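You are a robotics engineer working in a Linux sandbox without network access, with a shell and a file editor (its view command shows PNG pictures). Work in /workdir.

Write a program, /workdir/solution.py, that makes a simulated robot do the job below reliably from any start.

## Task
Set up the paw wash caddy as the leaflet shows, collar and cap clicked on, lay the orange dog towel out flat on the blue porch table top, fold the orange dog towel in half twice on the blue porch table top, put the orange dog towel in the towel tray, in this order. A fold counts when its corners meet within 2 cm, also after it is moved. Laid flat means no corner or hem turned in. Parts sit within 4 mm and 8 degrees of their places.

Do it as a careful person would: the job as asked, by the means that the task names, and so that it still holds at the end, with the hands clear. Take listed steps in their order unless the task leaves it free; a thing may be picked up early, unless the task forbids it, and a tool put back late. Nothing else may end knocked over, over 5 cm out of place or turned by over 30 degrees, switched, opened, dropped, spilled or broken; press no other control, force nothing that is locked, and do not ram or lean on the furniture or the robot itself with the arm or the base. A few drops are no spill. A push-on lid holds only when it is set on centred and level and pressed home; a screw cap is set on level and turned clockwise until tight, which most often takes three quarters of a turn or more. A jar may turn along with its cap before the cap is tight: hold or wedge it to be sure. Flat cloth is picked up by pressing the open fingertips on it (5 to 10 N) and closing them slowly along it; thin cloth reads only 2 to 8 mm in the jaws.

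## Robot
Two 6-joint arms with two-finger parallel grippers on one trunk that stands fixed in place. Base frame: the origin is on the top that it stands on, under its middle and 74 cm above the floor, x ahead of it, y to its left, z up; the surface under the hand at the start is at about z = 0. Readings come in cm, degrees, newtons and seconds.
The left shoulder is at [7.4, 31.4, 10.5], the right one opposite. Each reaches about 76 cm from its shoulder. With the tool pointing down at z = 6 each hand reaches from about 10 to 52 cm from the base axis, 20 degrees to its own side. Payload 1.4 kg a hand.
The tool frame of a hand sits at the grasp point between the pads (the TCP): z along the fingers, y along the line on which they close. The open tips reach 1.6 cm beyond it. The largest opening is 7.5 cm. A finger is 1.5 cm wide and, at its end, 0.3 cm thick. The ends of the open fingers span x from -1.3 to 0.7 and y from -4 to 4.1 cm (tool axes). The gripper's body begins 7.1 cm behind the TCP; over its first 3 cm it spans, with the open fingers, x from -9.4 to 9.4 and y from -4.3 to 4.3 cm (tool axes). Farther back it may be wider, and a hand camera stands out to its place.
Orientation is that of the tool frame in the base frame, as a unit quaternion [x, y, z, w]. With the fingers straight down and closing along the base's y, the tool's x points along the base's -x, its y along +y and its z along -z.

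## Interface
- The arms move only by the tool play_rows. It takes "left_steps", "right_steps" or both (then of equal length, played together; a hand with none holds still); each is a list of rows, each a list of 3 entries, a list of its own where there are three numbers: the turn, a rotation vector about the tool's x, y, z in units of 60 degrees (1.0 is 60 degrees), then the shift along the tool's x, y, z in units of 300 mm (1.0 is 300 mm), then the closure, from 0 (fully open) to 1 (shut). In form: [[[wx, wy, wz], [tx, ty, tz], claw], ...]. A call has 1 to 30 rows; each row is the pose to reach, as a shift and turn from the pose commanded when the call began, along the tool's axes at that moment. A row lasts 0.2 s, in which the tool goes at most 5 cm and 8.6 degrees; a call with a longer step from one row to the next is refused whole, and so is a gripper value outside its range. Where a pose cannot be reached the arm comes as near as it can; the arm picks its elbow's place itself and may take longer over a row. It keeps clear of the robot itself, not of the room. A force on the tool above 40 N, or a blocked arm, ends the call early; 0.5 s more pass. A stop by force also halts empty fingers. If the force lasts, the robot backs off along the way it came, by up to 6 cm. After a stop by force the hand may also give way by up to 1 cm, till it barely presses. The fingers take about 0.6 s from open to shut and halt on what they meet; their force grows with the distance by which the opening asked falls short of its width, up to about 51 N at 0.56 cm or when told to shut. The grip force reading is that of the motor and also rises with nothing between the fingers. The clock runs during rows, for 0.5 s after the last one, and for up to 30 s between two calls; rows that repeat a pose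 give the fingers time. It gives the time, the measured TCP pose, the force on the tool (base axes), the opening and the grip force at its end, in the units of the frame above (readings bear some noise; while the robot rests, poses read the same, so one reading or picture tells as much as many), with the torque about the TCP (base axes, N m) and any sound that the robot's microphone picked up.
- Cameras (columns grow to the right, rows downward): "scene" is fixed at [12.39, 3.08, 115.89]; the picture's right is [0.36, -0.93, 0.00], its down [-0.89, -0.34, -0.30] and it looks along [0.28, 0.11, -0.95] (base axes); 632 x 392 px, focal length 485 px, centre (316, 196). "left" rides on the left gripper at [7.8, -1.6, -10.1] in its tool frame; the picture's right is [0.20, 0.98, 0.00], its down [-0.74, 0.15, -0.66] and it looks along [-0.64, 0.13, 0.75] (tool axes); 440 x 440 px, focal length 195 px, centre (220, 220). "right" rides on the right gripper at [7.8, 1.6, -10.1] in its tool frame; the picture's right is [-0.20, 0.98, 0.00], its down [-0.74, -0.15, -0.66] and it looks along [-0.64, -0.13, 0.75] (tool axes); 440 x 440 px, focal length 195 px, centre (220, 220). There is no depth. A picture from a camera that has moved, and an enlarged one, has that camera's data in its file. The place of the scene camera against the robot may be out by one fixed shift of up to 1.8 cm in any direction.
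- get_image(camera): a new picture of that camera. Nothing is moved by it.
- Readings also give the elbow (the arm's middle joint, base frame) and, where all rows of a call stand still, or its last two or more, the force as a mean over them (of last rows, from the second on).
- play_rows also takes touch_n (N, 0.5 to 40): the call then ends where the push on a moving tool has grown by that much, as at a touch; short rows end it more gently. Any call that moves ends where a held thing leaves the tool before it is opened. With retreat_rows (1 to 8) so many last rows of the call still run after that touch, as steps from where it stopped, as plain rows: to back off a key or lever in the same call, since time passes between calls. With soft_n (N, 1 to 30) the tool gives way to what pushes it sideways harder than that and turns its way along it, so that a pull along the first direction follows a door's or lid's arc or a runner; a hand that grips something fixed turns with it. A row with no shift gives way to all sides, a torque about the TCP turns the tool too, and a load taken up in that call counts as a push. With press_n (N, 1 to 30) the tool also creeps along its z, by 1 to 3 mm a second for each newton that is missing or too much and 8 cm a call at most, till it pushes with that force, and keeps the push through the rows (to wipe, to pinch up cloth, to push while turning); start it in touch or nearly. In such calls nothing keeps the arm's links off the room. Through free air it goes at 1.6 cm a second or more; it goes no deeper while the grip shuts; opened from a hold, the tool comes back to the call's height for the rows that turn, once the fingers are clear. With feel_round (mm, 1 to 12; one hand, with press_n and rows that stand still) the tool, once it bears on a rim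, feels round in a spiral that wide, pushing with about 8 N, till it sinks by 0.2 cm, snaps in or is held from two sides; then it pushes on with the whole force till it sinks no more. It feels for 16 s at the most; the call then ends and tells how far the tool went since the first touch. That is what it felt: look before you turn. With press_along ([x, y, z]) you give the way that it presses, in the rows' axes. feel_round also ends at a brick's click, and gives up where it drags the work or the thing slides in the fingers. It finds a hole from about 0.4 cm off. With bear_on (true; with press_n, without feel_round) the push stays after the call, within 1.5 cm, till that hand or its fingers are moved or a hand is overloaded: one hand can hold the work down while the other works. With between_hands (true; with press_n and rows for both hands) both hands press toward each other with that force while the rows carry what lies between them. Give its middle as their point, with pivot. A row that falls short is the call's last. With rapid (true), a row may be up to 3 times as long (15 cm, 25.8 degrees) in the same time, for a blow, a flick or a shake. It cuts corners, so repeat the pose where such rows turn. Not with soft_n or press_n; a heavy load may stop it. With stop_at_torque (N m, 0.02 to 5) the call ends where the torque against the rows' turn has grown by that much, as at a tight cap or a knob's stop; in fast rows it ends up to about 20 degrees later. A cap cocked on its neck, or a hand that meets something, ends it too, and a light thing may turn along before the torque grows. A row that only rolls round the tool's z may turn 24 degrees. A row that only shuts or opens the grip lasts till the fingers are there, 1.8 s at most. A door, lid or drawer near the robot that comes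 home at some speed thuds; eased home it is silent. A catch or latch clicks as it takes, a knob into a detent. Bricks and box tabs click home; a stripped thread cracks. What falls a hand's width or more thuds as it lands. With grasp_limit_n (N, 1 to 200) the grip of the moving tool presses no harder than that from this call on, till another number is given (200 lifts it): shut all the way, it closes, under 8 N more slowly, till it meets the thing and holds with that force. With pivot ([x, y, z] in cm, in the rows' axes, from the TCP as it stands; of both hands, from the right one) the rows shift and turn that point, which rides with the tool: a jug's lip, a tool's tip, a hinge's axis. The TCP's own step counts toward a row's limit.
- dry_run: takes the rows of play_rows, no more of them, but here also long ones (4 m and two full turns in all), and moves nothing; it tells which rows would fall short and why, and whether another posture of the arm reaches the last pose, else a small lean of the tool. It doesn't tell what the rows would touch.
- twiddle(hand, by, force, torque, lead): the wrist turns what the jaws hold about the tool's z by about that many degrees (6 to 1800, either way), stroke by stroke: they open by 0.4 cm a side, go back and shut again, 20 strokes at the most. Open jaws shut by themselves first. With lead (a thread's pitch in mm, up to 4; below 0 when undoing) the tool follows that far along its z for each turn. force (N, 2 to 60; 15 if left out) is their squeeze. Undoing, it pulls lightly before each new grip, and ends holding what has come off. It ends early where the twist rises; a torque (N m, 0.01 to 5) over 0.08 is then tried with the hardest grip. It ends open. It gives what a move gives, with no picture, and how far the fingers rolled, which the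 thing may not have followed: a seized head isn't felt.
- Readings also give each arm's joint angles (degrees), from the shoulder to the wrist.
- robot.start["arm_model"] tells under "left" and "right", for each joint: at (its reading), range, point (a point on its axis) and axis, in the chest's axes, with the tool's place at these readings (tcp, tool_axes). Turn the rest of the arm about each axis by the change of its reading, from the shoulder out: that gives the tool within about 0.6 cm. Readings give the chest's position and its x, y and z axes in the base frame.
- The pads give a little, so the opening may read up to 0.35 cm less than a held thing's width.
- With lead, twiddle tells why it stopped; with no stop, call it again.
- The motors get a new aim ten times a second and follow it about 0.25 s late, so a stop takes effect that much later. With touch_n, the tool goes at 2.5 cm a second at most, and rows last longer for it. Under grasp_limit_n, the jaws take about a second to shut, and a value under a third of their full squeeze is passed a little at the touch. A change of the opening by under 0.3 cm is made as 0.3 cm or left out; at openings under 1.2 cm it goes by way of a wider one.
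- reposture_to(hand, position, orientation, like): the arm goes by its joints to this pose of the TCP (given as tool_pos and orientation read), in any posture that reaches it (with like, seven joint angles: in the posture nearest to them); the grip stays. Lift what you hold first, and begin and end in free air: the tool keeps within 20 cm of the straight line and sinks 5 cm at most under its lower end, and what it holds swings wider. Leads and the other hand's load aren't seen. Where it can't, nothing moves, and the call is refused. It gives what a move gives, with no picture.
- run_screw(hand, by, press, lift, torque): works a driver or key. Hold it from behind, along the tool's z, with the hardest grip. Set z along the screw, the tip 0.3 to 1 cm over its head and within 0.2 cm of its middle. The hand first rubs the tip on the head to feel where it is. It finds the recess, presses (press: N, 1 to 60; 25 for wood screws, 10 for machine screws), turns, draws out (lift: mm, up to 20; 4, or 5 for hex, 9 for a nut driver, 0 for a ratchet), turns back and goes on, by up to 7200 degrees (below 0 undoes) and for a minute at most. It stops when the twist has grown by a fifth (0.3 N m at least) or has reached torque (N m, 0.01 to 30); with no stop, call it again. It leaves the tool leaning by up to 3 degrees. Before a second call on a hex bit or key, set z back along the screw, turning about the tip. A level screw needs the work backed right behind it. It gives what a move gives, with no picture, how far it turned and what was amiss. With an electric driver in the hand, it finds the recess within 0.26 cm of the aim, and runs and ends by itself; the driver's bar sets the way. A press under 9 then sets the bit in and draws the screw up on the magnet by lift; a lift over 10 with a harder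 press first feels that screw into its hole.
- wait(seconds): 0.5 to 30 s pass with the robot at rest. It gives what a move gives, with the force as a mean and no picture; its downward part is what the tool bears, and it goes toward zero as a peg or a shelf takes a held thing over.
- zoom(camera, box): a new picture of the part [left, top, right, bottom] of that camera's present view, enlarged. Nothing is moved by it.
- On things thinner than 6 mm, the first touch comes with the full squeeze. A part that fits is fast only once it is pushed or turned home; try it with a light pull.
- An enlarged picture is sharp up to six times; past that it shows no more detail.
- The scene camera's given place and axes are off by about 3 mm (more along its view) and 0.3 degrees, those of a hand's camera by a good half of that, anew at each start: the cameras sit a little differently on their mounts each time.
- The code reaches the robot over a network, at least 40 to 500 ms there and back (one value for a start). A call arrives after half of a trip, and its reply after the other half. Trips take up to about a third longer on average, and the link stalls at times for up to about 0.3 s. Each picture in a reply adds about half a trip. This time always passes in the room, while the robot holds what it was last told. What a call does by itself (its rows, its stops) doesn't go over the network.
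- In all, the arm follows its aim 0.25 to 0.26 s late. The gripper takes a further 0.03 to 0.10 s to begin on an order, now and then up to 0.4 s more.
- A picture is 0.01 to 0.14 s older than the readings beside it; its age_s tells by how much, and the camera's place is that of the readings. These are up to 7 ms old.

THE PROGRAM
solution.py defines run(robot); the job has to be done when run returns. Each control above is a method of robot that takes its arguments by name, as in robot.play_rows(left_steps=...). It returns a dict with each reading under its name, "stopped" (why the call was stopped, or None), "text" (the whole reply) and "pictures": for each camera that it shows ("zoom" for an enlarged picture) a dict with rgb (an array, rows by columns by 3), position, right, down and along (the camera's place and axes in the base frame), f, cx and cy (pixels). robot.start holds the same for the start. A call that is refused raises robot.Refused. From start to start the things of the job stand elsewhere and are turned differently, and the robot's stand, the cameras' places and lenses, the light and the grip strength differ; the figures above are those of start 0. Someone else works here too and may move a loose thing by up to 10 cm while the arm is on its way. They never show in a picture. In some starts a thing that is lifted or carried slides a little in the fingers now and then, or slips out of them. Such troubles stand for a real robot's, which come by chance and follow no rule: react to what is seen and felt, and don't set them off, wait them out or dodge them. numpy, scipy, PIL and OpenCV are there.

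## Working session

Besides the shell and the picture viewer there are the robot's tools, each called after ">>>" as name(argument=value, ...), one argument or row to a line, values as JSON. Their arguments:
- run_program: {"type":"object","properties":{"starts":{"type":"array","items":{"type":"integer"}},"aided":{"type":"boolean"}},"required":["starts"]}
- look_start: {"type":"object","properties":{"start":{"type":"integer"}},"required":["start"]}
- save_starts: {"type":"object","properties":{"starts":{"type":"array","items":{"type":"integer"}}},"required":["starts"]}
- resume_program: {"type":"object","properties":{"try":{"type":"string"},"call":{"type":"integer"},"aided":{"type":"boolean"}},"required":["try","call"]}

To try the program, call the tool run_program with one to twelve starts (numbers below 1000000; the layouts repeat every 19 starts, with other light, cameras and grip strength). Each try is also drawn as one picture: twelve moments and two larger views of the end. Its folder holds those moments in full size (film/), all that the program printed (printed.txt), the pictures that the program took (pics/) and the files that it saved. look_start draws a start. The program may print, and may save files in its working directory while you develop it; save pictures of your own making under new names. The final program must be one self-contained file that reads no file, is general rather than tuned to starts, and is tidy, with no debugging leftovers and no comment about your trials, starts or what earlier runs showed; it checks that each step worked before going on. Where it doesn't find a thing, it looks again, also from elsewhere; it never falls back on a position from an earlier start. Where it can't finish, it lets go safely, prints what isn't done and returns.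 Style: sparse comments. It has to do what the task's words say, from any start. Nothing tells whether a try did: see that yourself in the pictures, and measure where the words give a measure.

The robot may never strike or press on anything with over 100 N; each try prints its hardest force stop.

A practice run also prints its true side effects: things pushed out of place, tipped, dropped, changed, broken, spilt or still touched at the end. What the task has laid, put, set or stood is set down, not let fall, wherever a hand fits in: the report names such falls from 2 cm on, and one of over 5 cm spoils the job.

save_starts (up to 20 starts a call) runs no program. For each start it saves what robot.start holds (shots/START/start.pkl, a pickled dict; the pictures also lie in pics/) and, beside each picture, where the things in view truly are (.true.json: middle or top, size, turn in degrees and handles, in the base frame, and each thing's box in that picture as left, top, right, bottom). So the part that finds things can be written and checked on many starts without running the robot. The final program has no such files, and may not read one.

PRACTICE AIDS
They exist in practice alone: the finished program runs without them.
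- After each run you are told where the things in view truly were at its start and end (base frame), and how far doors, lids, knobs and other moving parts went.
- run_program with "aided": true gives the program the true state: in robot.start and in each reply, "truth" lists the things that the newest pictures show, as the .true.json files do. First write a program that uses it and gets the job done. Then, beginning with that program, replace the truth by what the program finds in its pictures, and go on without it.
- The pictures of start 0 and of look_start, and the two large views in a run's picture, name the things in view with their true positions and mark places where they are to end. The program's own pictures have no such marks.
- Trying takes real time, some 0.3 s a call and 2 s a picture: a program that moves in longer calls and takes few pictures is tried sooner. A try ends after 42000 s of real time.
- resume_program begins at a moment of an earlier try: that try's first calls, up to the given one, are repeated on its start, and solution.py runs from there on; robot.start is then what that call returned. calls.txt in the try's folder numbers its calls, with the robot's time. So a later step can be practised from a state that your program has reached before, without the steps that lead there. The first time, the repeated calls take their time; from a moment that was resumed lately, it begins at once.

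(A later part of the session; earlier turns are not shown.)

```bash
cd /workdir && ls src lab tools && wc -l src/*.py && cat src/r_fold.py
```

```text
lab:
fold.py
p1.py

src:
a_geom.py
b_arm.py
c_edges.py
d_caddy.py
dbg.py
e_parts.py
f_find.py
g_towel.py
m_job.py
n_fit.py
p_cloth.py
q_spread.py
r_fold.py
s_run.py

tools:
build.py
ck.py
ed.py
f.sh
fit.py
folds.py
g.sh
kin.py
l.sh
lab.sh
lifts.py
log.sh
modes.py
mont.py
q.sh
r.sh
rel.py
resheet.py
s.sh
sc.py
sh.py
sheets.py
show.sh
smoke.py
sol.py
stows.py
vis.py
   142 src/a_geom.py
   264 src/b_arm.py
    59 src/c_edges.py
   167 src/d_caddy.py
   166 src/dbg.py
   132 src/e_parts.py
   163 src/f_find.py
   153 src/g_towel.py
   287 src/m_job.py
   516 src/n_fit.py
   220 src/p_cloth.py
   177 src/q_spread.py
   262 src/r_fold.py
    29 src/s_run.py
  2737 total
# How far from the hem and from the side the cloth is pinned, the slant to the hem, the opening, the hand's tilt,
# the push, and the least that the cloth reads in the jaws.
Scoop = collections.namedtuple('Scoop', 'depth inset slant span tilt force least')
SCOOPS = {1: Scoop(2.65, 3.4, 0, 3.9, 8, 11, 0.2), 2: Scoop(3.0, 4.5, 0, 4.2, 8, 6, 0.33), 4: Scoop(4.6, 0, 33, 5.8, 13, 10, 0.66)}
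# The free fingertip's way, as distance beyond the hem and added tilt: it rises as it meets the hem, which then climbs it.
STROKES = {1: [(0.75, 1), (0.3, 1), (-0.05, -6), (-0.05, -14), (-0.4, -22), (-0.75, -24), (-1.1, -22), (-9, -16), (-9, -8)],
           2: [(0.7, 2), (0.15, 4), (-0.4, 6), (-0.9, 8), (-1.4, 10), (-1.95, 12), (-2.5, 14), (-9, 16), (-9, 16)],
           4: [(0.7, 2), (0.15, 3), (-0.25, -4), (-0.6, -11), (-1.0, -16), (-1.5, -16), (-2.1, -10), (-2.7, -3), (-3.5, 1), (-9, 2), (-9, 4)]}
# The second fold shifts the layers against each other; the first one allows for half of that.
SHIFT, SKEW = (0.7, 0.8), (1.4, 1.0)
HAUL, DOWN = (6, 11.5), [(11.5, 11.8), (7, 8.8), (4, 5.8), (2, 3.8), (0, 1.1)]
BACK, END_Y, TRAY_TILT, TRAIL = 30, 2, 24, 28
TAUT, STUB = 0.2, 1.5
OVER = (1.3, 1.05)
# The second fold's way, as distance from the far end and height: up over the strip, then down.
RISE, FALL = [(33, 7.9), (26, 14.4), (18, 17.4), (12, 14.9)], [(7, 11.2), (3, 7.2), (1, 4.4)]
INTO_TRAY = [(18, 22), (16, 19), (10.5, 15.5), (5, 10), (1.5, 5.5), (0, 2.6)]
# By the number of layers: how far a hem may lie within the outline, and how far beyond the corner aimed at.
LEDGE, BEYOND = {2: 3.5, 4: 7.0}, {2: 3.0, 4: 3.5}
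TRAY_AREA = grid((20, 56), (-48, -24), 6, 2.0)


class Folder(Spreader):
    """Folds the flat towel, near hem onto far hem and left end onto right end, and puts it away."""

    def sight_corner(self, arm, guess, a, b, layers, slack=2.5):
        """The corner whose hems run along about a and b, as a camera has it, or None."""
        size = vec(-8 - slack, 8 + slack)
        sheet = Sheet(guess[0] + size, guess[1] + size)
        sheet.red = ((sheet.X - guess) @ a > 0) & ((sheet.X - guess) @ b > 0)
        e = self.cloth_view(arm, guess + 2 * (a + b), 4 + slack)
        rim = sheet.add(e, layers).rim[sheet.sure]
        rim = rim[np.linalg.norm(rim - guess, axis=1) < slack]
        seen = sheet.corner(rim[np.argmin(rim @ (a + b))], a, b) if len(rim) else None
        dbg('corner', arm and arm.side, guess[:2], None if seen is None else (seen - guess)[:2], 'tip', arm and self.tip(arm))  #DBG
        dbg_corner(e.view, sheet, seen, 0.3 * layers, arm)  #DBG
        return seen

    def refine(self, arm, guess, *how):
        seen = self.sight_corner(arm, guess, *how)
        return guess if seen is None else seen

    def take_hem(self, corners, inward, along, layers):
        """Scoops up a hem beside its corners. Gives how the hands are turned, and each hold as its distances from the hems."""
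        depth, inset, slant, span, tilt, force, least = SCOOPS[layers]
        ways = {arm: inward * np.cos(np.radians(slant)) + along[arm] * np.sin(np.radians(slant)) for arm in corners}
        turns = {}
        for arm, c in corners.items():
            options = self.stances(arm, c + inset * along[arm] + (depth - span / 2) * ways[arm], -ways[arm], tilt, 0 if slant else 20)
            if not options:
                raise Failed(f'the {arm.side} hand cannot reach the hem')
            turns[arm] = options[0][1]

        def grasps():
            return {arm: (c + depth * ways[arm] + inset * along[arm], turns[arm], -ways[arm]) for arm, c in corners.items()}

        self.hover(grasps(), span)
        self.poise(grasps(), span, 2.5 if layers == 1 else 7)
        for arm, c in corners.items():
            for camera in (arm, None):
                corners[arm] = self.sight_corner(camera, c, inward, along[arm], layers)
                if corners[arm] is not None:
                    break
            else:
                raise Failed('the corner of the towel is not where it was')
        self.poise(grasps(), span, 1.5 + layers * LAYER)
        pressed = {arm: p - corners[arm] for arm, p in self.pin(grasps(), span, force, 0.3 * layers).items()}
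        dbg('holds', *[np.array([inward, along[arm]]) @ p for arm, p in pressed.items()])  #DBG
        strokes = {arm: np.array([(span, 0)] + [(np.clip(p @ ways[arm] + d, 0, span), more) for d, more in STROKES[layers]])
                   for arm, p in pressed.items()}
        self.sweep(grasps(), strokes, 0.3 * layers)
        if min(arm.opening for arm in corners) < least:
            self.let_go({arm: -way for arm, way in ways.items()}, span)
            raise Failed('the fingers missed the hem')
        self.snap('shut', corners)  #DBG
        dbg_state(self, 'shut', False)  #DBG
        return turns, {arm: (p @ inward, p @ along[arm]) for arm, p in pressed.items()}

    def drop_hem(self, arms, way, layers):
        """Lets a held hem fall that way; the fingers leave the cloth before the hand moves aside."""
        span, turns = min(OPEN, SCOOPS[layers].span + 0.6), {arm: arm.pose()[:3, :3] for arm in arms}
        self.snap('down', arms)  #DBG
        dbg_state(self, 'down', False)  #DBG
        self.play({arm: [arm.aim] * 2 for arm in arms}, {arm: 1 - (0.8 + 0.4 * layers) / OPEN for arm in arms})
        dbg('release tilt', *[np.degrees(np.arcsin(-R[:, 2] @ way)) for R in turns.values()])  #DBG
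        if min(-R[:, 2] @ way for R in turns.values()) > 0.55:
            self.lead_through({arm: [self.tip(arm) + d * way + z * UP for d, z in ((1.5, 0.3), (span, 1.0))] for arm in arms}, turns, 1.0)
        else:
            self.glide({arm: [self.leaning(arm, self.tip(arm) + d * way + z * UP, turns[arm]) for d, z in ((0.3, 0.7), (span / 2, 1.5))]
                        for arm in arms}, 0.8, span * vec(0.5, 0.7, 0.85, 1))
        self.lead_through({arm: [self.tip(arm) + z * UP for z in (3, 8)] for arm in arms}, turns, 2.0)

    def place_tips(self, goals, turns, speed=1.0):
        """Brings the tips to these points and makes up for what they fall short."""
        aims = dict(goals)
        for attempt in range(2):
            self.lead_through({arm: [p] for arm, p in aims.items()}, turns, speed)
            off = {arm: goals[arm] - self.tip(arm) for arm in goals}
            dbg('placed', *off.values())  #DBG
            if max(np.linalg.norm(d[:2]) for d in off.values()) < 0.3:
                break
            aims = {arm: aims[arm] + 0.6 * np.clip(off[arm], -1, 1) for arm in goals}

    @staticmethod
    def axes(C):
        """The ways from the near side to the far one, and from the right end to the left one."""
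        v = unit(C[0] + C[1] - C[2] - C[3])
        return np.cross(v, UP), v

    def fold_across(self, C):
        """Lifts the near hem till the far one has slid within easy reach, and lays it on that. Gives the corners aimed at."""
        left, right = self.arms
        u, v = self.axes(C)
        along = {arm: -arm.out * v for arm in self.arms}
        turns, holds = self.take_hem({left: C[0], right: C[3]}, u, along, 1)
        half = (np.linalg.norm(C[0] - C[3]) - holds[left][1] - holds[right][1]) / 2 + TAUT
        middle = (self.tip(left) + self.tip(right)) / 2 * [1, 1, 0]
        anchor = self.home - HAUL[0] * ALONG
        self.lead_through({arm: [c + arm.out * half * v for c in (middle + 3 * UP, anchor + HAUL[1] * UP)] for arm in self.arms}, turns, 2.0)
        far = {arm: anchor + 19 * u + arm.out * LONG / 2 * v for arm in self.arms}

        def look(slack):
            for arm in self.arms:
                far[arm] = self.refine(arm, far[arm], -u, along[arm], 1, slack)

        def route(steps):
            return {arm: [far[arm] + (SKEW[arm is right] - STUB - d) * u + holds[arm][1] * along[arm]
                          + (h + SKEW[arm is right] * d / 24) * UP - SHIFT[arm is right] * (1 - d / 24) * v for d, h in steps]
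                    for arm in self.arms}

        look(6.0)
        self.lead_through(route(DOWN[:2]), turns, 1.5)
        look(2.5)
        turns = {arm: about(v, SCOOPS[1].tilt + 10) @ turns[arm] for arm in self.arms}
        self.lead_through(route(DOWN[2:-1]), turns, 1.5)
        look(1.5)
        self.snap('mid', self.arms)  #DBG
        self.place_tips({arm: p[0] for arm, p in route(DOWN[-1:]).items()}, turns)
        self.drop_hem(self.arms, u, 1)
        return far[left], far[right]

    def fold_along(self, C):
        """Draws the strip to the left till the left hand reaches its right end, and lays the left end on that.
        Gives the corner aimed at."""
        arm = self.left
        u, v = self.axes(C)
        turns, holds = self.take_hem({arm: C[1]}, -v, {arm: -u}, 2)
        a, b = holds[arm]
        start, slide = self.tip(arm) * [1, 1, 0], max(2.5, END_Y - C[2, 1])
        inward = min(0.0, self.outline('caddy')[:, 0].min() - 4.5 - C[1, 0]) * ALONG
        self.lead_through({arm: [start + 2 * v + 2 * UP, start + slide * v + inward + 3 * UP]}, turns, 2.0)
        guess = C[2] + slide * v
        end = self.sight_corner(None, guess, v, -u, 2, 6) if self.in_plain_view(guess + grid((-6, 2), (-2, 6), 2)) else None
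        if end is None:
            self.look_down_on(self.right, guess)
            end = self.sight_corner(self.right, guess, v, -u, 2, 6)
            self.park([self.right], TOWEL_AREA)
        if end is None:
            raise Failed('the end of the towel is not where it was')
        dbg_state(self, 'drag', False)  #DBG
        line = (self.tip(arm) - end + b * u) * [1, 1, 0]
        dbg('a', a, 'a_eff', LONG - np.linalg.norm(line), 'b', b, arm.opening)  #DBG
        turns = {arm: about(UP, heading(line) - heading(v)) @ turns[arm]}
        u, v = np.cross(unit(line), UP), unit(line)

        def route(steps):
            return {arm: [end + (a + d - OVER[1]) * v - (b + OVER[0]) * u + h * UP for d, h in steps]}

        self.lead_through(route(RISE), turns, 2.0)
        end = self.refine(arm, end, v, -u, 2)
        turns = {arm: about(u, SCOOPS[2].tilt + BACK) @ turns[arm]}
        self.lead_through(route(RISE[-1:] + FALL[:2]), turns, 1.5)
        end = self.refine(arm, end, v, -u, 2, 1.5)
        self.lead_through(route(FALL[2:]), turns, 1.5)
        self.place_tips({arm: route([(0, 1.9)])[arm][0]}, turns)
        self.drop_hem([arm], -v, 2)
        return [end]

    def stow(self, C):
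        """Takes the folded towel by its four corners, turns it a quarter and lays it down into the tray."""
        arm = self.right
        if self.moved('tray'):
            self.fence_tray()
        u, v = self.axes(C)
        turns, holds = self.take_hem({arm: C[2]}, v, {arm: -u}, 4)
        (a, b), p, R = holds[arm], self.tip(arm) * [1, 1, 0], turns[arm]
        tray = self.place('tray')
        swing = wrap(heading(tray[:3, 0] * np.sign(tray[0, 0])) - heading(v))
        S, trail, way = about(UP, swing), about(UP, TRAIL) @ v, about(UP, SCOOPS[4].slant) @ v
        goal = tray[:3, 3] * [1, 1, 0] + S @ ((a - LONG / 4) * v + (SHORT / 4 - b) * u)
        here, there = p + 8 * trail + 25 * UP, goal + INTO_TRAY[0][0] * S @ trail + 25 * UP
        self.lead_through({arm: [p + 5 * UP, p + 2 * trail + 13 * UP, here]}, turns, 1.5)
        dbg_state(self, 'hang', False); dbg('opening', arm.opening)  #DBG
        self.carry({arm: [self.leaning(arm, here + t * (there - here), about(UP, t * swing) @ R) for t in (0.25, 0.5, 0.75, 1)]}, 2.0)
        self.lead_through({arm: [goal + d * S @ trail + h * UP for d, h in INTO_TRAY]},
                          {arm: S @ about(square_to(way), TRAY_TILT) @ R}, 1.2)
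        dbg('opening', arm.opening)  #DBG
        self.drop_hem([arm], -S @ way, 4)

    def is_stowed(self):
        sheet = self.see_towel(4, TRAY_AREA)
        inside = np.abs(apply(inv(self.place('tray')), sheet.rim)[:, :2]) < Tray.half
        dbg('stowed?', inside.all(1).mean(), sheet.area, sheet.box()[:, :2].round(1).tolist())  #DBG
        return inside.all(1).mean() > 0.9 and sheet.area < 1.3 * LONG * SHORT / 4

    def is_true(self, sheet, aims, layers, leeway):
        """Tells if a fold came out true: no hem lies far within the outline, and none far beyond the corners aimed at."""
        if not sheet.is_folded(LONG * 2 / layers, SHORT / 2):
            return False
        beyond = max(np.linalg.norm(sheet.corners() - p, axis=1).min() for p in aims)
        dbg('true?', layers, *[min(sheet.corners() - p, key=np.linalg.norm)[:2] for p in aims], 'beyond', round(beyond, 2), 'ledge', round(sheet.ledge(), 2))  #DBG
        return beyond < BEYOND[layers] + leeway and sheet.ledge() < LEDGE[layers] + leeway

    def step(self, move, sheet, layers):
        """Makes a move on the folded towel, again if that was missed and the towel still lies as it did."""
        ledge = sheet.ledge()
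        for attempt in range(4):
            try:
                return move(sheet.corners())
            except Failed as why:
                print('Folding the towel goes on after this:', why)
                dbg('FAILED', why)  #DBG
            sheet = self.see_towel(layers)
            dbg_state(self, 'again')  #DBG
            if not sheet.is_folded(LONG * 2 / layers, SHORT / 2) or sheet.ledge() > max(ledge + 0.3, LEDGE[layers]):
                break
        raise Failed('the fold has come undone')

    def fold_and_stow(self, sheet, leeway):
        aims = self.fold_across(sheet.corners())
        sheet = self.see_towel(2)
        dbg_state(self, 'half'); dbg_keep(self, 'half')  #DBG
        if not self.is_true(sheet, aims, 2, leeway):
            raise Failed('the corners of the first fold do not meet')
        self.done.append(STEPS[2])
        aims = self.step(self.fold_along, sheet, 2)
        sheet = self.see_towel(4)
        dbg_state(self, 'quarter'); dbg_keep(self, 'quarter'); dbg_stack(self, 'quarter')  #DBG
        if not self.is_true(sheet, aims, 4, leeway):
            raise Failed('the corners of the second fold do not meet')
        self.done.append(STEPS[3])
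        self.step(self.stow, sheet, 4)
        stowed = self.is_stowed()
        dbg_state(self, 'tray'); dbg_stack(self, 'tray')  #DBG
        if not stowed:
            raise Failed('the towel does not lie folded in the tray')
        self.done.append(STEPS[4])

    def put_towel_away(self):
        """Takes the towel through its steps; where one has not worked, it is laid flat again."""
        self.choose_place()
        for attempt in range(10):
            del self.done[1:]
            sheet = self.spread()
            self.done.append(STEPS[1])
            dbg_state(self, 'flat'); dbg_keep(self, 'flat')  #DBG
            try:
                return self.fold_and_stow(sheet, 0.15 * max(0, attempt - 3))
            except Failed as why:
                print('Folding the towel begins again after this:', why)
                dbg('FAILED', why)  #DBG
        raise Failed('the towel did not stay folded')
```

```bash
cd /workdir && cat lab/p1.py && cat lab/fold.py && cat src/s_run.py && cat tools/build.py
```

```text
LIMIT, SEED = 4300, 1


def draw(rng):
    global SHIFT, SKEW, BACK, OVER, TRAY_TILT
    U = lambda a, b: round(float(rng.uniform(a, b)), 2)
    P = dict(shl=U(0.7, 2.0), shr=U(0.4, 1.5), skl=U(0, 1.4), skr=U(0.6, 1.4), f1=U(9, 16), d1=U(2.55, 2.95),
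             d2=U(3.0, 3.9), in2=U(3.8, 6.5), back=U(10, 40), d4=U(4.9, 6.3), tt=U(0, 30), stow=bool(rng.random() < 0.65))
    SHIFT, SKEW, BACK, OVER, TRAY_TILT = (P['shl'], P['shr']), (P['skl'], P['skr']), P['back'], (0.5, 0.9), P['tt']
    SCOOPS[1] = SCOOPS[1]._replace(depth=P['d1'], span=P['d1'] + 1.25, force=P['f1'])
    SCOOPS[2] = SCOOPS[2]._replace(depth=P['d2'], span=P['d2'] + 1.2, inset=P['in2'])
    SCOOPS[4] = SCOOPS[4]._replace(depth=P['d4'], span=P['d4'] + 1.15)
    return P
class TimeUp(BaseException):
    pass


def close_up(w, arm, p, name, side=None):
    try:
        if side is None:
            w.look_down_on(arm, p)
        else:
            for yaw in side + vec(0, -15, 15, -30):
                q = arm.ik(hand_pose(p - 9 * toward(yaw) + 7 * UP, yaw, 28))
                if q is not None:
                    break
            w.travel(arm, q, 0)
        v = w.look(arm, p + UP, 7)
        dbg_img('close_' + name, v.rgb)
        dbg_save('close_' + name, (v.rgb, v.T, v.f, v.c, np.array(truth('dog towel')['own_corners']), w.tables.get(arm.side)))
    except Failed as why:
        dbg('no close-up', why)


def spread_of(pairs=None):
    c = np.array(truth('dog towel')['own_corners'])[:, :2]
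    d = np.linalg.norm(c[:, None] - c, axis=2)
    return d.max() if pairs is None else np.sort(d, 1)[:, 1].max()


class Lab(Folder):
    def see_towel(self, layers=1, area=TOWEL_AREA):
        if layers == 1 and _time.time() - _STATE['t0'] > LIMIT:
            raise TimeUp
        return super().see_towel(layers, area)


def cycle(w, P):
    sheet = w.spread()
    dbg('PARAMS', P); dbg_state(w, 'flat'); dbg_keep(w, 'flat')
    aims = w.fold_across(sheet.corners())
    sheet = w.see_towel(2); dbg_state(w, 'half'); dbg_keep(w, 'half'); dbg('verdict', w.is_true(sheet, aims, 2, 0))
    dbg('AIMS', np.array(aims).round(2).tolist())
    if P.get('close', 1):
        for arm, p in zip(w.arms, aims):
            close_up(w, arm, p, 'half_' + arm.side)
        w.park(w.arms, TOWEL_AREA)
    if spread_of(2) > 3.3 or sheet.corners() is None:
        return
    aims = w.step(w.fold_along, sheet, 2)
    sheet = w.see_towel(4); dbg_state(w, 'quarter'); dbg_keep(w, 'quarter'); dbg('verdict', w.is_true(sheet, aims, 4, 0))
    dbg('AIMS', np.array(aims).round(2).tolist())
    if P.get('close', 1):
        close_up(w, w.right, aims[0], 'quarter_top'); close_up(w, w.right, aims[0], 'quarter_side', 80)
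    if spread_of() > 3.3 or sheet.corners() is None or not P['stow']:
        return
    w.step(w.stow, sheet, 4)
    dbg('verdict', w.is_stowed()); dbg_state(w, 'tray')
    close_up(w, w.right, dbg_corners().mean(0), 'tray_top')


def run(robot):
    w = Lab(robot)
    rng = np.random.default_rng(int(abs(np.sum(robot.start['pictures']['scene']['position'])) * 1000) + SEED)
    try:
        w.ready_left(); w.assemble(); w.ready_right(); dbg_keep(w, 'both'); w.choose_place()
        while True:
            P = draw(rng)
            try:
                cycle(w, P)
            except Failed as why:
                dbg('FAILED cycle', why)
    except TimeUp:
        dbg('time up')
    except Exception:
        import traceback; dbg('STOPPED', traceback.format_exc()); print('stopped')
    give_up(w)
STEPS = ['setting up the caddy', 'laying the towel flat', 'the first fold', 'the second fold', 'putting the towel in the tray']


def give_up(worker):
    """Sets down whatever the hands still hold and lifts them clear."""
    try:
        if worker.holds():
            worker.set_down()
        worker.hold(None, None)
        worker.free_hands()
    except Failed as why:
        print('The hands could not be cleared:', why)


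def run(robot):
    worker = Folder(robot)
    try:
        worker.ready_left()
        worker.assemble()
        worker.done.append(STEPS[0])
        worker.ready_right()
        dbg_keep(worker, 'both')  #DBG
        worker.put_towel_away()
        print('Done:', ', '.join(worker.done))
    except Exception as why:
        print('Stopped:', why)
        import traceback; dbg('STOPPED', traceback.format_exc())  #DBG
        print('Not done:', ', '.join(step for step in STEPS if step not in worker.done))
        give_up(worker)
import sys,glob,os
os.chdir('/workdir')
final='final' in sys.argv
extra=[a for a in sys.argv[1:] if a.endswith('.py')]
files=sorted(glob.glob('src/[a-z]_*.py'))
if not final: files.insert(1,'src/dbg.py')
out=[]
for f in files+extra:
    t=open(f).read().strip('\n')
    if final: t='\n'.join(l for l in t.split('\n') if '#DBG' not in l)
    out.append(t)
src='\n\n\n'.join(out)+'\n'
compile(src,'solution.py','exec')
open('solution.py' if 'lib' not in sys.argv else 'tools/sol.py','w').write(src.replace("open('log.txt', 'w')","sys.stdout").replace('import pickle, os','import sys, pickle, os') if 'lib' in sys.argv else src)
print(len(src.split('\n')),'lines')
import ast,collections
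_c=collections.Counter()
for _n in ast.parse(open('/workdir/solution.py').read()).body:
    if isinstance(_n,ast.Assign): _c.update(x.id for x in ast.walk(_n.targets[0]) if isinstance(x,ast.Name))
    elif hasattr(_n,'name'): _c[_n.name]+=1
if [k for k,v in _c.items() if v>1 and k!='run']: print('!!! DUPLICATE NAMES',[k for k,v in _c.items() if v>1])
```

```bash
cd /workdir && cat src/p_cloth.py src/q_spread.py
```

```text
SPAN = 4.0
TOWEL_AREA = grid((20, 56), (-26, 22), 6, 2.0)


def middle_of(grasp, z, opening):
    """The middle between the fingertips. grasp: (point, turn, way); one tip is over that point, the other lies that way."""
    p, R, way = grasp
    jaw = R[:, 1] * np.sign(R[:, 1] @ way) * opening
    return vec(p[0], p[1], max(z, -jaw[2])) + jaw / 2


class Draper(Fitter):
    """Moves that handle cloth."""
    dice = np.random.default_rng(0)

    def tip(self, arm):
        T = arm.pose()
        return T[:3, 3] - tip_pose(np.zeros(3), T[:3, :3])[:3, 3]

    def stances(self, arm, p, across, tilt, slack=20):
        """Turns of the hand for a pinch at p whose jaws close along `across`, best first: (rating, R)."""
        out = []
        for off in range(-slack, slack + 1, 10):
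            for yaw in heading(across) + off + vec(90, -90):
                for pitch in (0, 8, -8, 16, -16, 24, 32, 38) if abs(wrap(yaw - arm.bearing(p))) < 115 else ():
                    R = about(np.cross(UP, toward(heading(across) + off)), tilt) @ hand_pose(p, yaw, pitch)[:3, :3]
                    q = arm.ik(tip_pose(p * [1, 1, 0], R), margin=8)
                    high = None if q is None else arm.ik(tip_pose(vec(p[0], p[1], 4), R), q, margin=4)
                    if high is not None:
                        room = self.clear(arm, [q], 4.0, ['towel'])
                        out.append((min(room, 1.5) - 3 * max(0, 0.5 - room) - 0.02 * abs(off) - 0.008 * abs(pitch)
                                    - 0.002 * abs(q[5]), R))
        return sorted(out, key=lambda o: -o[0])

    @staticmethod
    def finger_pose(grasp, z, opening):
        return tip_pose(middle_of(grasp, z, opening), grasp[1])

    def hover(self, grasps, span):
        for arm, (p, R, way) in grasps.items():
            self.travel(arm, arm.ik(self.leaning(arm, vec(p[0], p[1], 9) + way * span / 2, R)), 1 - span / OPEN)

    def poise(self, grasps, span, z):
        self.lead_through({arm: [middle_of(grasp, z, span)] for arm, grasp in grasps.items()},
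                          {arm: grasp[1] for arm, grasp in grasps.items()}, 2.0)

    def pin(self, grasps, span, force, top):
        """Presses one fingertip of each hand on the cloth. Gives the points pressed."""
        self.glide({arm: [self.finger_pose(grasp, top - 0.1, span)] for arm, grasp in grasps.items()}, 0.7)
        push = {arm: arm.strain(arm.q, self.tip(arm), -force * UP) for arm in grasps}
        self.play({arm: [arm.aim + t * push[arm] for t in (0.3, 0.6, 1)] for arm in grasps})
        if max(self.tip(arm)[2] for arm in grasps) > 2.1:
            self.play({arm: [arm.q + t * (arm.aim - arm.q) for t in (0.6, 0.3, 0)] for arm in grasps})
            raise Failed('something hard lies under the cloth')
        return {arm: self.tip(arm) - R[:, 1] * np.sign(R[:, 1] @ way) * span / 2 for arm, (_, R, way) in grasps.items()}

    def sweep(self, grasps, strokes, top):
        """Sweeps the free fingertips up to the pressing ones. strokes: rows of opening and of tilt added to the hand's."""
        rows, done = {}, 1
        for arm, (p, R, way) in grasps.items():
            for share in (1, 0.85, 0.7, 0.5, 0):
                q = [arm.ik(self.finger_pose((p, about(square_to(way), share * tilt) @ R, way), top, max(width, 0.5)), arm.q, -3)
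                     for width, tilt in strokes[arm]]
                if all(x is not None for x in q):
                    break
            else:
                raise Failed(f'the {arm.side} hand cannot reach the towel')
            dbg('share', share)  #DBG
            rows[arm] = [arm.aim + x - q[0] for x in q + 2 * q[-1:]]
        for lead_in in (0, 3, 3):
            todo = {arm: [*np.linspace(arm.aim, rows[arm][done], lead_in + 2)[1:-1], *rows[arm][done:]] for arm in grasps}
            widths = {arm: np.r_[[strokes[arm][done, 0]] * lead_in, strokes[arm][done:, 0]] for arm in grasps}
            if 'left the tool' not in (self.play(todo, {arm: 1 - widths[arm] / OPEN for arm in grasps})['stopped'] or ''):
                break
            done = max(1, min(np.sum(strokes[arm][:, 0] > arm.opening) for arm in grasps))
        dbg('shut', *[np.r_[self.tip(a) - grasps[a][0], a.opening, _STATE['reply'][a.side + '_gripper_force']] for a in grasps])  #DBG
        self.play({arm: [arm.q + t * (arm.aim - arm.q) for t in (0.5, 0, 0)] for arm in grasps}, {arm: 1 for arm in grasps})
        dbg('grip', *[a.opening for a in grasps])  #DBG

    def pinch(self, grasps):
        """Picks up a pleat of flat cloth; a hand that misses tries again a little farther in."""
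        todo = grasps
        for force, dip in ((8, 8), (13, 4), (13, 12)):
            self.poise(todo, SPAN, 2.5)
            pressed = self.pin(todo, SPAN, force, 0.3)
            dbg('pressed', *[np.r_[pressed[a] - todo[a][0], a.force[2]] for a in todo])  #DBG
            self.sweep(todo, {arm: np.linspace((SPAN, 0), (0, dip), 9) for arm in todo}, 0.3)
            todo = {arm: (p - 0.7 * way, R, way) for arm, (p, R, way) in todo.items() if arm.opening < 0.22}
            if not todo:
                return
            self.let_go({arm: grasp[2] for arm, grasp in todo.items()}, SPAN, (2.5,))
        self.let_go({arm: grasp[2] for arm, grasp in grasps.items()})
        raise Failed('the fingers missed the towel')

    def snap(self, name, arms):  #DBG
        for arm in arms:  #DBG
            dbg_img(name + '_' + arm.side, self.look(arm, self.tip(arm), 4.5).rgb)  #DBG

    @staticmethod
    def has_cloth(arm):
        return arm.claw > 0.95 and arm.opening > 0.1

    def carry(self, routes, speed=2.5):
        """Moves the hands through their lists of poses, also on after a layer has slid out of a pinch."""
        first = next(iter(routes))
        holding = [arm for arm in routes if self.has_cloth(arm)]
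        for attempt in range(3):
            P = np.array([T[:3, 3] for T in [first.pose()] + routes[first]])
            stopped = self.glide(routes, speed)['stopped']
            if not all(self.has_cloth(arm) for arm in holding):
                raise Failed('the towel slipped out of the fingers')
            if not stopped:
                return
            if 'left the tool' not in stopped:
                break
            far = np.linalg.norm(P - first.pose()[:3, 3], axis=1)
            leg = np.argmin(far[:-1] + far[1:] - np.linalg.norm(np.diff(P, axis=0), axis=1))
            routes = {arm: poses[leg:] for arm, poses in routes.items()}
        raise Failed(f'a hand was stopped: {stopped}')

    def glide(self, routes, speed, openings=None):
        """Moves the hands together through their lists of poses. openings: of the jaws, row by row."""
        for arm in routes:
            if not arm.synced:
                self.sync(arm)
        paths, last = {arm: [] for arm in routes}, {arm: arm.q for arm in routes}
        for goals in zip(*routes.values()):
            legs = {arm: (arm.pose(last[arm]), T) for arm, T in zip(routes, goals)}
            n = int(max(max(far / speed, angle / 5) for far, angle in (gap(*leg) for leg in legs.values()))) + 1
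            for arm, leg in legs.items():
                for t in np.arange(1, n + 1) / n:
                    last[arm] = self.line(arm, [blend(*leg, t)], 99, last[arm])[-1]
                    paths[arm].append(last[arm])
        aims = {arm: [arm.aim] + self.lead(arm, path) for arm, path in paths.items()}
        rows = {arm: [] for arm in routes}
        for k in range(1, len(aims[arm])):
            n = int(max(max(far / 4.8, angle / 8) for far, angle in
                        (gap(arm.chain(q[k - 1])[0], arm.chain(q[k])[0]) for arm, q in aims.items()))) + 1
            for arm, q in aims.items():
                rows[arm] += [q[k - 1] + (q[k] - q[k - 1]) * t / n for t in range(1, n + 1)]
        if openings is None:
            return self.play(rows)
        return self.play({arm: r + r[-1:] * (len(openings) - len(r)) for arm, r in rows.items()},
                         {arm: 1 - openings / OPEN for arm in rows})

    def lead_through(self, routes, turns, speed=2.5):
        """routes: {arm: points for the tips}; turns: {arm: how the hand is turned, if it can be}."""
        self.carry({arm: [self.leaning(arm, p, turns[arm]) for p in points] for arm, points in routes.items()}, speed)

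    def let_go(self, ways, span=SPAN, heights=(3, 9)):
        """Opens each hand by moving only the finger that lies its way from the other, and lifts it."""
        aside = {arm: [self.leaning(arm, self.tip(arm) + way * span / 2, arm.pose()[:3, :3])] for arm, way in ways.items()}
        self.glide(aside, span / 7.9, span * vec(0, 0.3, 0.55, 0.8, 1))
        self.lead_through({arm: [self.tip(arm) + z * UP for z in heights] for arm in ways},
                          {arm: arm.pose()[:3, :3] for arm in ways}, 2.0)

    def withdraw(self, arm):
        """Opens a hand where it is and lifts it."""
        if not arm.synced:
            self.sync(arm)
        if arm.opening < SPAN - 1:
            self.grip(arm, SPAN)
        if self.tip(arm)[2] < 7:
            self.follow(arm, [self.upward(arm, arm.q, arm.pose()[2, 3] + z) for z in (3, 6, 9)], 2.0)

    def free_hands(self):
        """Lays down what the hands still hold, well within the table, and lifts them."""
        holding = [arm for arm in self.arms if self.has_cloth(arm)]
        for arm in self.arms:
            if arm not in holding:
                self.withdraw(arm)
                if holding:
                    self.park([arm], TOWEL_AREA)
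        if not holding:
            return
        x = self.home[0] + (22 if np.mean([self.tip(arm)[0] for arm in holding]) < self.home[0] + 15 else 7)
        paths = {}
        for arm in holding:
            if not arm.synced:
                self.sync(arm)
            goal = vec(x, arm.out * np.clip(arm.out * self.tip(arm)[1], 13 if holding[1:] else 9, 14), 0)
            R = hand_pose(goal, arm.bearing(goal), 15)[:3, :3]
            paths[arm] = self.split(arm, [arm.ik(self.leaning(arm, goal + z * UP, R)) for z in (8, 1.5)], 2.0)
        self.play(paths)
        for arm in holding:
            self.withdraw(arm)

    def cloth_view(self, arm=None, at=None, pad=0.0):
        """Evidence in which whatever may hide the towel counts as unknown."""
        e = self.evidence(arm, at, pad)
        for name in self.marks if arm is None else ():
            top = self.outline(name)
            cv2.fillConvexPoly(e.free, cv2.convexHull(e.view.project(np.vstack([top, top * [1, 1, 0]])).astype(np.int32)), 0)
        e.free = np.maximum(e.free, cv2.dilate(e.maps['red'] * e.maps['lit'], np.ones((3, 3))) > 0.9)
        e.free[[0, -1]], e.free[:, [0, -1]] = 0, 0
        for name in self.filled:
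            e.explain(PARTS[name], self.places[name])
        return e

    def see_towel(self, layers=1, area=TOWEL_AREA):
        """The towel's outline, from the scene camera and, where that can't see it, from the hands."""
        self.free_hands()
        self.park(self.arms, area)
        e = self.cloth_view(None, area, 3)
        sheet = Sheet((10, 66), (-56, 56)).add(e, layers)
        if not sheet.sure.all() or sheet.area < 100:
            sheet.add(self.cloth_view(), layers)
        for arm in self.arms:
            for looks in range(3):
                doubt = sheet.rim[~sheet.plain & (arm.out * sheet.rim[:, 1] > 0)]
                if looks == 2 or len(doubt) <= 10 and sheet.area >= 100:
                    break
                self.look_down_on(arm, doubt.mean(0) if sheet.area >= 100 else vec(34, (22 - 16 * looks) * arm.out, 0))
                sheet.add(self.cloth_view(arm), layers)
            if looks:
                self.park([arm], area)
        dbg_sheet(self, sheet, e)  #DBG
        if sheet.area < 100:
            raise Failed('the towel was not found')
        return sheet
ALONG, ACROSS = vec(1, 0, 0), vec(0, 1, 0)
HANG = 30.0
THICK = 0.58
TILT = -1.5


class Spreader(Draper):
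    """Lays the towel out flat: again and again it is lifted by two corners, pulled taut and laid down."""

    def choose_place(self):
        """The middle of the flat towel's near hem: by the table's edge, between the caddy and the tray."""
        self.park(self.arms, TOWEL_AREA)
        X = grid((8, 34), (-10, 24), 0.25).reshape(137, -1, 3)
        eye = self.overlook(self.left, X[::8, 40])
        e = self.evidence(eye)
        uv = e.view.project(X)
        t = sample(tints(e.view.rgb), uv) - self.tables[eye.side if eye else 'scene']
        votes = sample(e.free, uv) * np.sign(t[..., 1] - t[..., 0] + 0.2)
        self.edge = X[0, np.argmin(np.cumsum(votes.sum(0))), 0]
        between = (self.outline('caddy')[:, 1].min() + self.outline('tray')[:, 1].max()) / 2
        self.home = vec(np.clip(self.edge + 2.5, 20.5, 26), between, 0)
        dbg('edge', self.edge, self.home)  #DBG
        self.posts['towel'] = (37, 0, 32, 5.5)

    def lay_route(self, outward, margin, half):
        """Where the middle between the hands passes: first where the towel is pulled taut, then aslant down to the top."""
        if outward:
            start, end = (vec(x, self.home[1], 0) for x in (max(21.0, self.home[0] - 1), max(51.5, self.home[0] + 29)))
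        else:
            start, end = self.home + 31 * ALONG, self.home + margin * ALONG + max(0.0, half + 4 - LONG / 2) * ACROSS
        steps = (0.33 * outward, HANG - outward), (0, 27.5), (0.16, 22.5), (0.53, 11), (0.83, 3), (1, 0.9)
        return [start + t * (end - start) + z * UP for t, z in steps]

    def apart(self, poses):
        """The least distance between the two arms with the hands at these poses."""
        postures = {arm: arm.ik(T, margin=0) for arm, T in poses.items()}
        (a, r), (b, s) = (join(self.hand(arm, q, SPAN), arm.links(q)) for arm, q in postures.items())
        return (np.linalg.norm(a[:, None] - b, axis=2) - r[:, None] - s).min()

    def can_lay(self, arm, R, outward):
        """Tells if the hand, turned by R, gets along the route and keeps clear of things at its end."""
        route = [c + arm.out * 18.5 * ACROSS for c in self.lay_route(outward, 3, 18.5)]
        if any(abs(wrap(heading(-R[:, 0]) - arm.bearing(p))) > 100 for p in route):
            return False
        try:
            path = [arm.ik(self.leaning(arm, p, R)) for p in route[:2] + route[-2:]]
        except Failed:
            return False
        return self.clear(arm, path, 2.0, ['towel']) > 0.3

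    def hanging(self, stops, turns):
        """Poses for both hands. stops: (middle, half the distance of the hands, how far their line is still to turn)."""
        return {arm: [self.leaning(arm, c + arm.out * h * toward(90 - a), about(UP, -a) @ turns[arm]) for c, h, a in stops]
                for arm in self.arms}

    def lift_route(self, tips, outward):
        """The stops from these two points of the towel up to where it is pulled taut."""
        middle, line = tips.mean(0), tips[0] - tips[1]
        half, swing = np.hypot(*line[:2]) / 2, 90 - heading(line)
        top = self.lay_route(outward, 0, half)[0]
        away = max(0.0, 27 - tips[:, 0].min()) * ALONG
        lifted = middle + away + (HANG - 6) * UP
        return ([(c, half, swing) for c in (middle + 4 * UP, middle + 0.7 * away + 14 * UP, lifted)]
                + [(lifted + t * (top - lifted), half, (1 - t) * swing) for t in (0.33, 0.67, 1)])

    def plan_lift(self, sheet, ends, whim):
        """Pinches at these two corners from which the towel can be laid, or None."""
        ends = sorted(ends, key=lambda p: -p[1])
        far, v = np.linalg.norm(ends[0] - ends[1]), unit(ends[0] - ends[1])
        outward = (sheet.middle - ends[0]) @ square_to(v) > 4 and far < LONG + 2
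        grasps, turns = {}, {}
        for arm, tip in zip(self.arms, ends):
            options = []
            for off in sorted((0, 20, -20, 45, -45, 70, -70), key=lambda a: abs(a) + 100 * whim * self.dice.normal()):
                way = toward(heading(arm.out * v) + off)
                p = sheet.pinch_spot(tip, way, SPAN, self.edge + 2)
                for rating, R in [] if p is None else self.stances(arm, p + SPAN / 2 * way, way, TILT, 0)[:4]:
                    level = hand_pose(p, heading(-R[:, 0]) + 90 - heading(v), 0)[:3, :3]
                    if self.can_lay(arm, level, outward):
                        options.append((rating - 0.012 * abs(off) - 0.3 * np.linalg.norm(p + SPAN / 2 * way - tip), (p, R, way), level))
                        break
                if options and max(o[0] for o in options) > 0.2 - 2 * whim:
                    break
            if not options or max(o[0] for o in options) < -2.5:
                return None
            _, grasps[arm], turns[arm] = max(options, key=lambda o: o[0])
        stops = self.lift_route(np.array([p for p, _, _ in grasps.values()]), outward)
        try:
            poses = self.hanging(stops + [(self.lay_route(outward, 5, 0)[-1], stops[0][1] + 1, 0)], turns)
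        except Failed:
            return None
        if min(self.apart(dict(zip(poses, pair))) for pair in zip(*poses.values())) < 4.5:
            return None
        return grasps, turns, outward

    def hang_and_lay(self, grasps, turns, outward, margin):
        """Gives how thick the cloth was in each hand."""
        left, right = self.arms
        self.hover(grasps, SPAN)
        self.pinch(grasps)
        thickness = {arm: arm.opening for arm in self.arms}
        stops = self.lift_route(np.array([self.tip(left), self.tip(right)]), outward)
        top, half, swing = stops[-1][0], stops[0][1], stops[0][2]
        self.carry(self.hanging(stops, turns), 3.5)
        while half < 22:
            asked = half + 1.8
            self.carry(self.hanging([(top, asked, 0)], turns), 1.0)
            half = (self.tip(left) - self.tip(right))[1] / 2
            dbg('stretch', round(asked, 1), round(half, 1), left.force[1], right.force[1], left.opening, right.opening)  #DBG
            if half < asked - 0.8:
                break
        half = min(half - 0.5, 19) if outward else half - 0.5
        self.carry(self.hanging([(c, half, 0) for c in self.lay_route(outward, margin, half)[1:]], turns), 2.8)
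        self.let_go({arm: about(UP, swing) @ grasps[arm][2] for arm in self.arms})
        return thickness

    def lies_ready(self, sheet):
        if not sheet.is_flat():
            return False
        near = sheet.corners()[[0, 3]] - self.home - np.outer([1, -1], LONG / 2 * ACROSS)
        return -2 < near[:, 0].min() and near[:, 0].max() < 10 and np.ptp(near[:, 0]) < 4 and np.abs(near[:, 1]).max() < 2.8

    def fetch(self, sheet, whim):
        """Lifts the towel by one corner and draws it out where both hands reach it."""
        options = []
        spots = [tip + t * (sheet.middle - tip) for tip, _, _ in sheet.tips() for t in (0, 0.35)]
        for tip, arm, way in itertools.product(spots, self.arms, map(toward, range(0, 360, 45))):
            p = sheet.pinch_spot(tip, way, SPAN, self.edge + 2)
            for rating, R in [] if p is None else self.stances(arm, p + SPAN / 2 * way, way, TILT, 0)[:1]:
                if rating > -2.5:
                    options.append((rating + 0.05 * np.linalg.norm(p - sheet.middle) - 0.3 * np.linalg.norm(p - tip)
                                    + whim * self.dice.normal(), arm, (p, R, way)))
        if not options:
            raise Failed('the towel is out of reach')
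        _, arm, grasp = max(options, key=lambda o: o[0])
        self.hover({arm: grasp}, SPAN)
        self.pinch({arm: grasp})
        top = self.home + 26 * ALONG - 4 * arm.out * ACROSS + HANG * UP
        away = max(0.0, 27 - grasp[0][0]) * ALONG
        self.lead_through({arm: [grasp[0] + t * away + z * UP for t, z in ((0, 4), (0.7, 14), (1, HANG - 6))]}, {arm: grasp[1]}, 3.0)
        self.lead_through({arm: [top]}, {arm: hand_pose(top, arm.bearing(top), 0)[:3, :3]}, 3.0)
        self.free_hands()

    def next_lift(self, sheet, shunned, whim):
        """Lifts the towel by the best two corners in reach. shunned: spots that did no good, each with its weight."""
        def blame(p):
            return sum(weight for spot, weight in shunned if np.linalg.norm(spot - p) < 6.5)

        again = np.interp(sheet.area / LONG / SHORT, [0.65, 0.8], [3, 0.5])
        pairs = [(rating + whim * self.dice.normal() - blame(p) - blame(q) - again * (blame(p) * blame(q) > 0),
                  sorted((p, q), key=lambda c: -c[1])) for rating, p, q in sheet.pairs()]
        for rating, ends in sorted(pairs, key=lambda o: -o[0])[:10]:
            plan = self.plan_lift(sheet, ends, min(0.5, max(map(blame, ends))))
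            dbg('pair', round(rating, 1), *ends, np.linalg.norm(ends[0] - ends[1]), plan and ('outward' if plan[2] else 'toward'))  #DBG
            if plan:
                owed = [blame(p) for p in ends]
                shunned += [(p, 0.3) for p in ends]
                thickness = self.hang_and_lay(*plan, 3 if rating > 4 and sheet.area > LONG * SHORT / 2 else 5)
                shunned[:] = [(self.tip(arm) * [1, 1, 0] + arm.out * ACROSS, 0.7 * old + (0.6 if thickness[arm] > THICK else 0.15))
                              for arm, old in zip(self.arms, owed)]
                return
        shunned.clear()
        self.fetch(sheet, whim)

    def spread(self):
        shunned = []
        for attempt in range(50):
            try:
                sheet = self.see_towel()
                if self.lies_ready(sheet):
                    return sheet
                dbg_keep(self, 'spread')  #DBG
                self.next_lift(sheet, shunned, np.clip(0.08 * (attempt - 4), 0, 0.7))
            except Failed as why:
                print('Spreading the towel goes on after this:', why)
                dbg('FAILED', why)  #DBG
        raise Failed('the towel does not lie flat')
```

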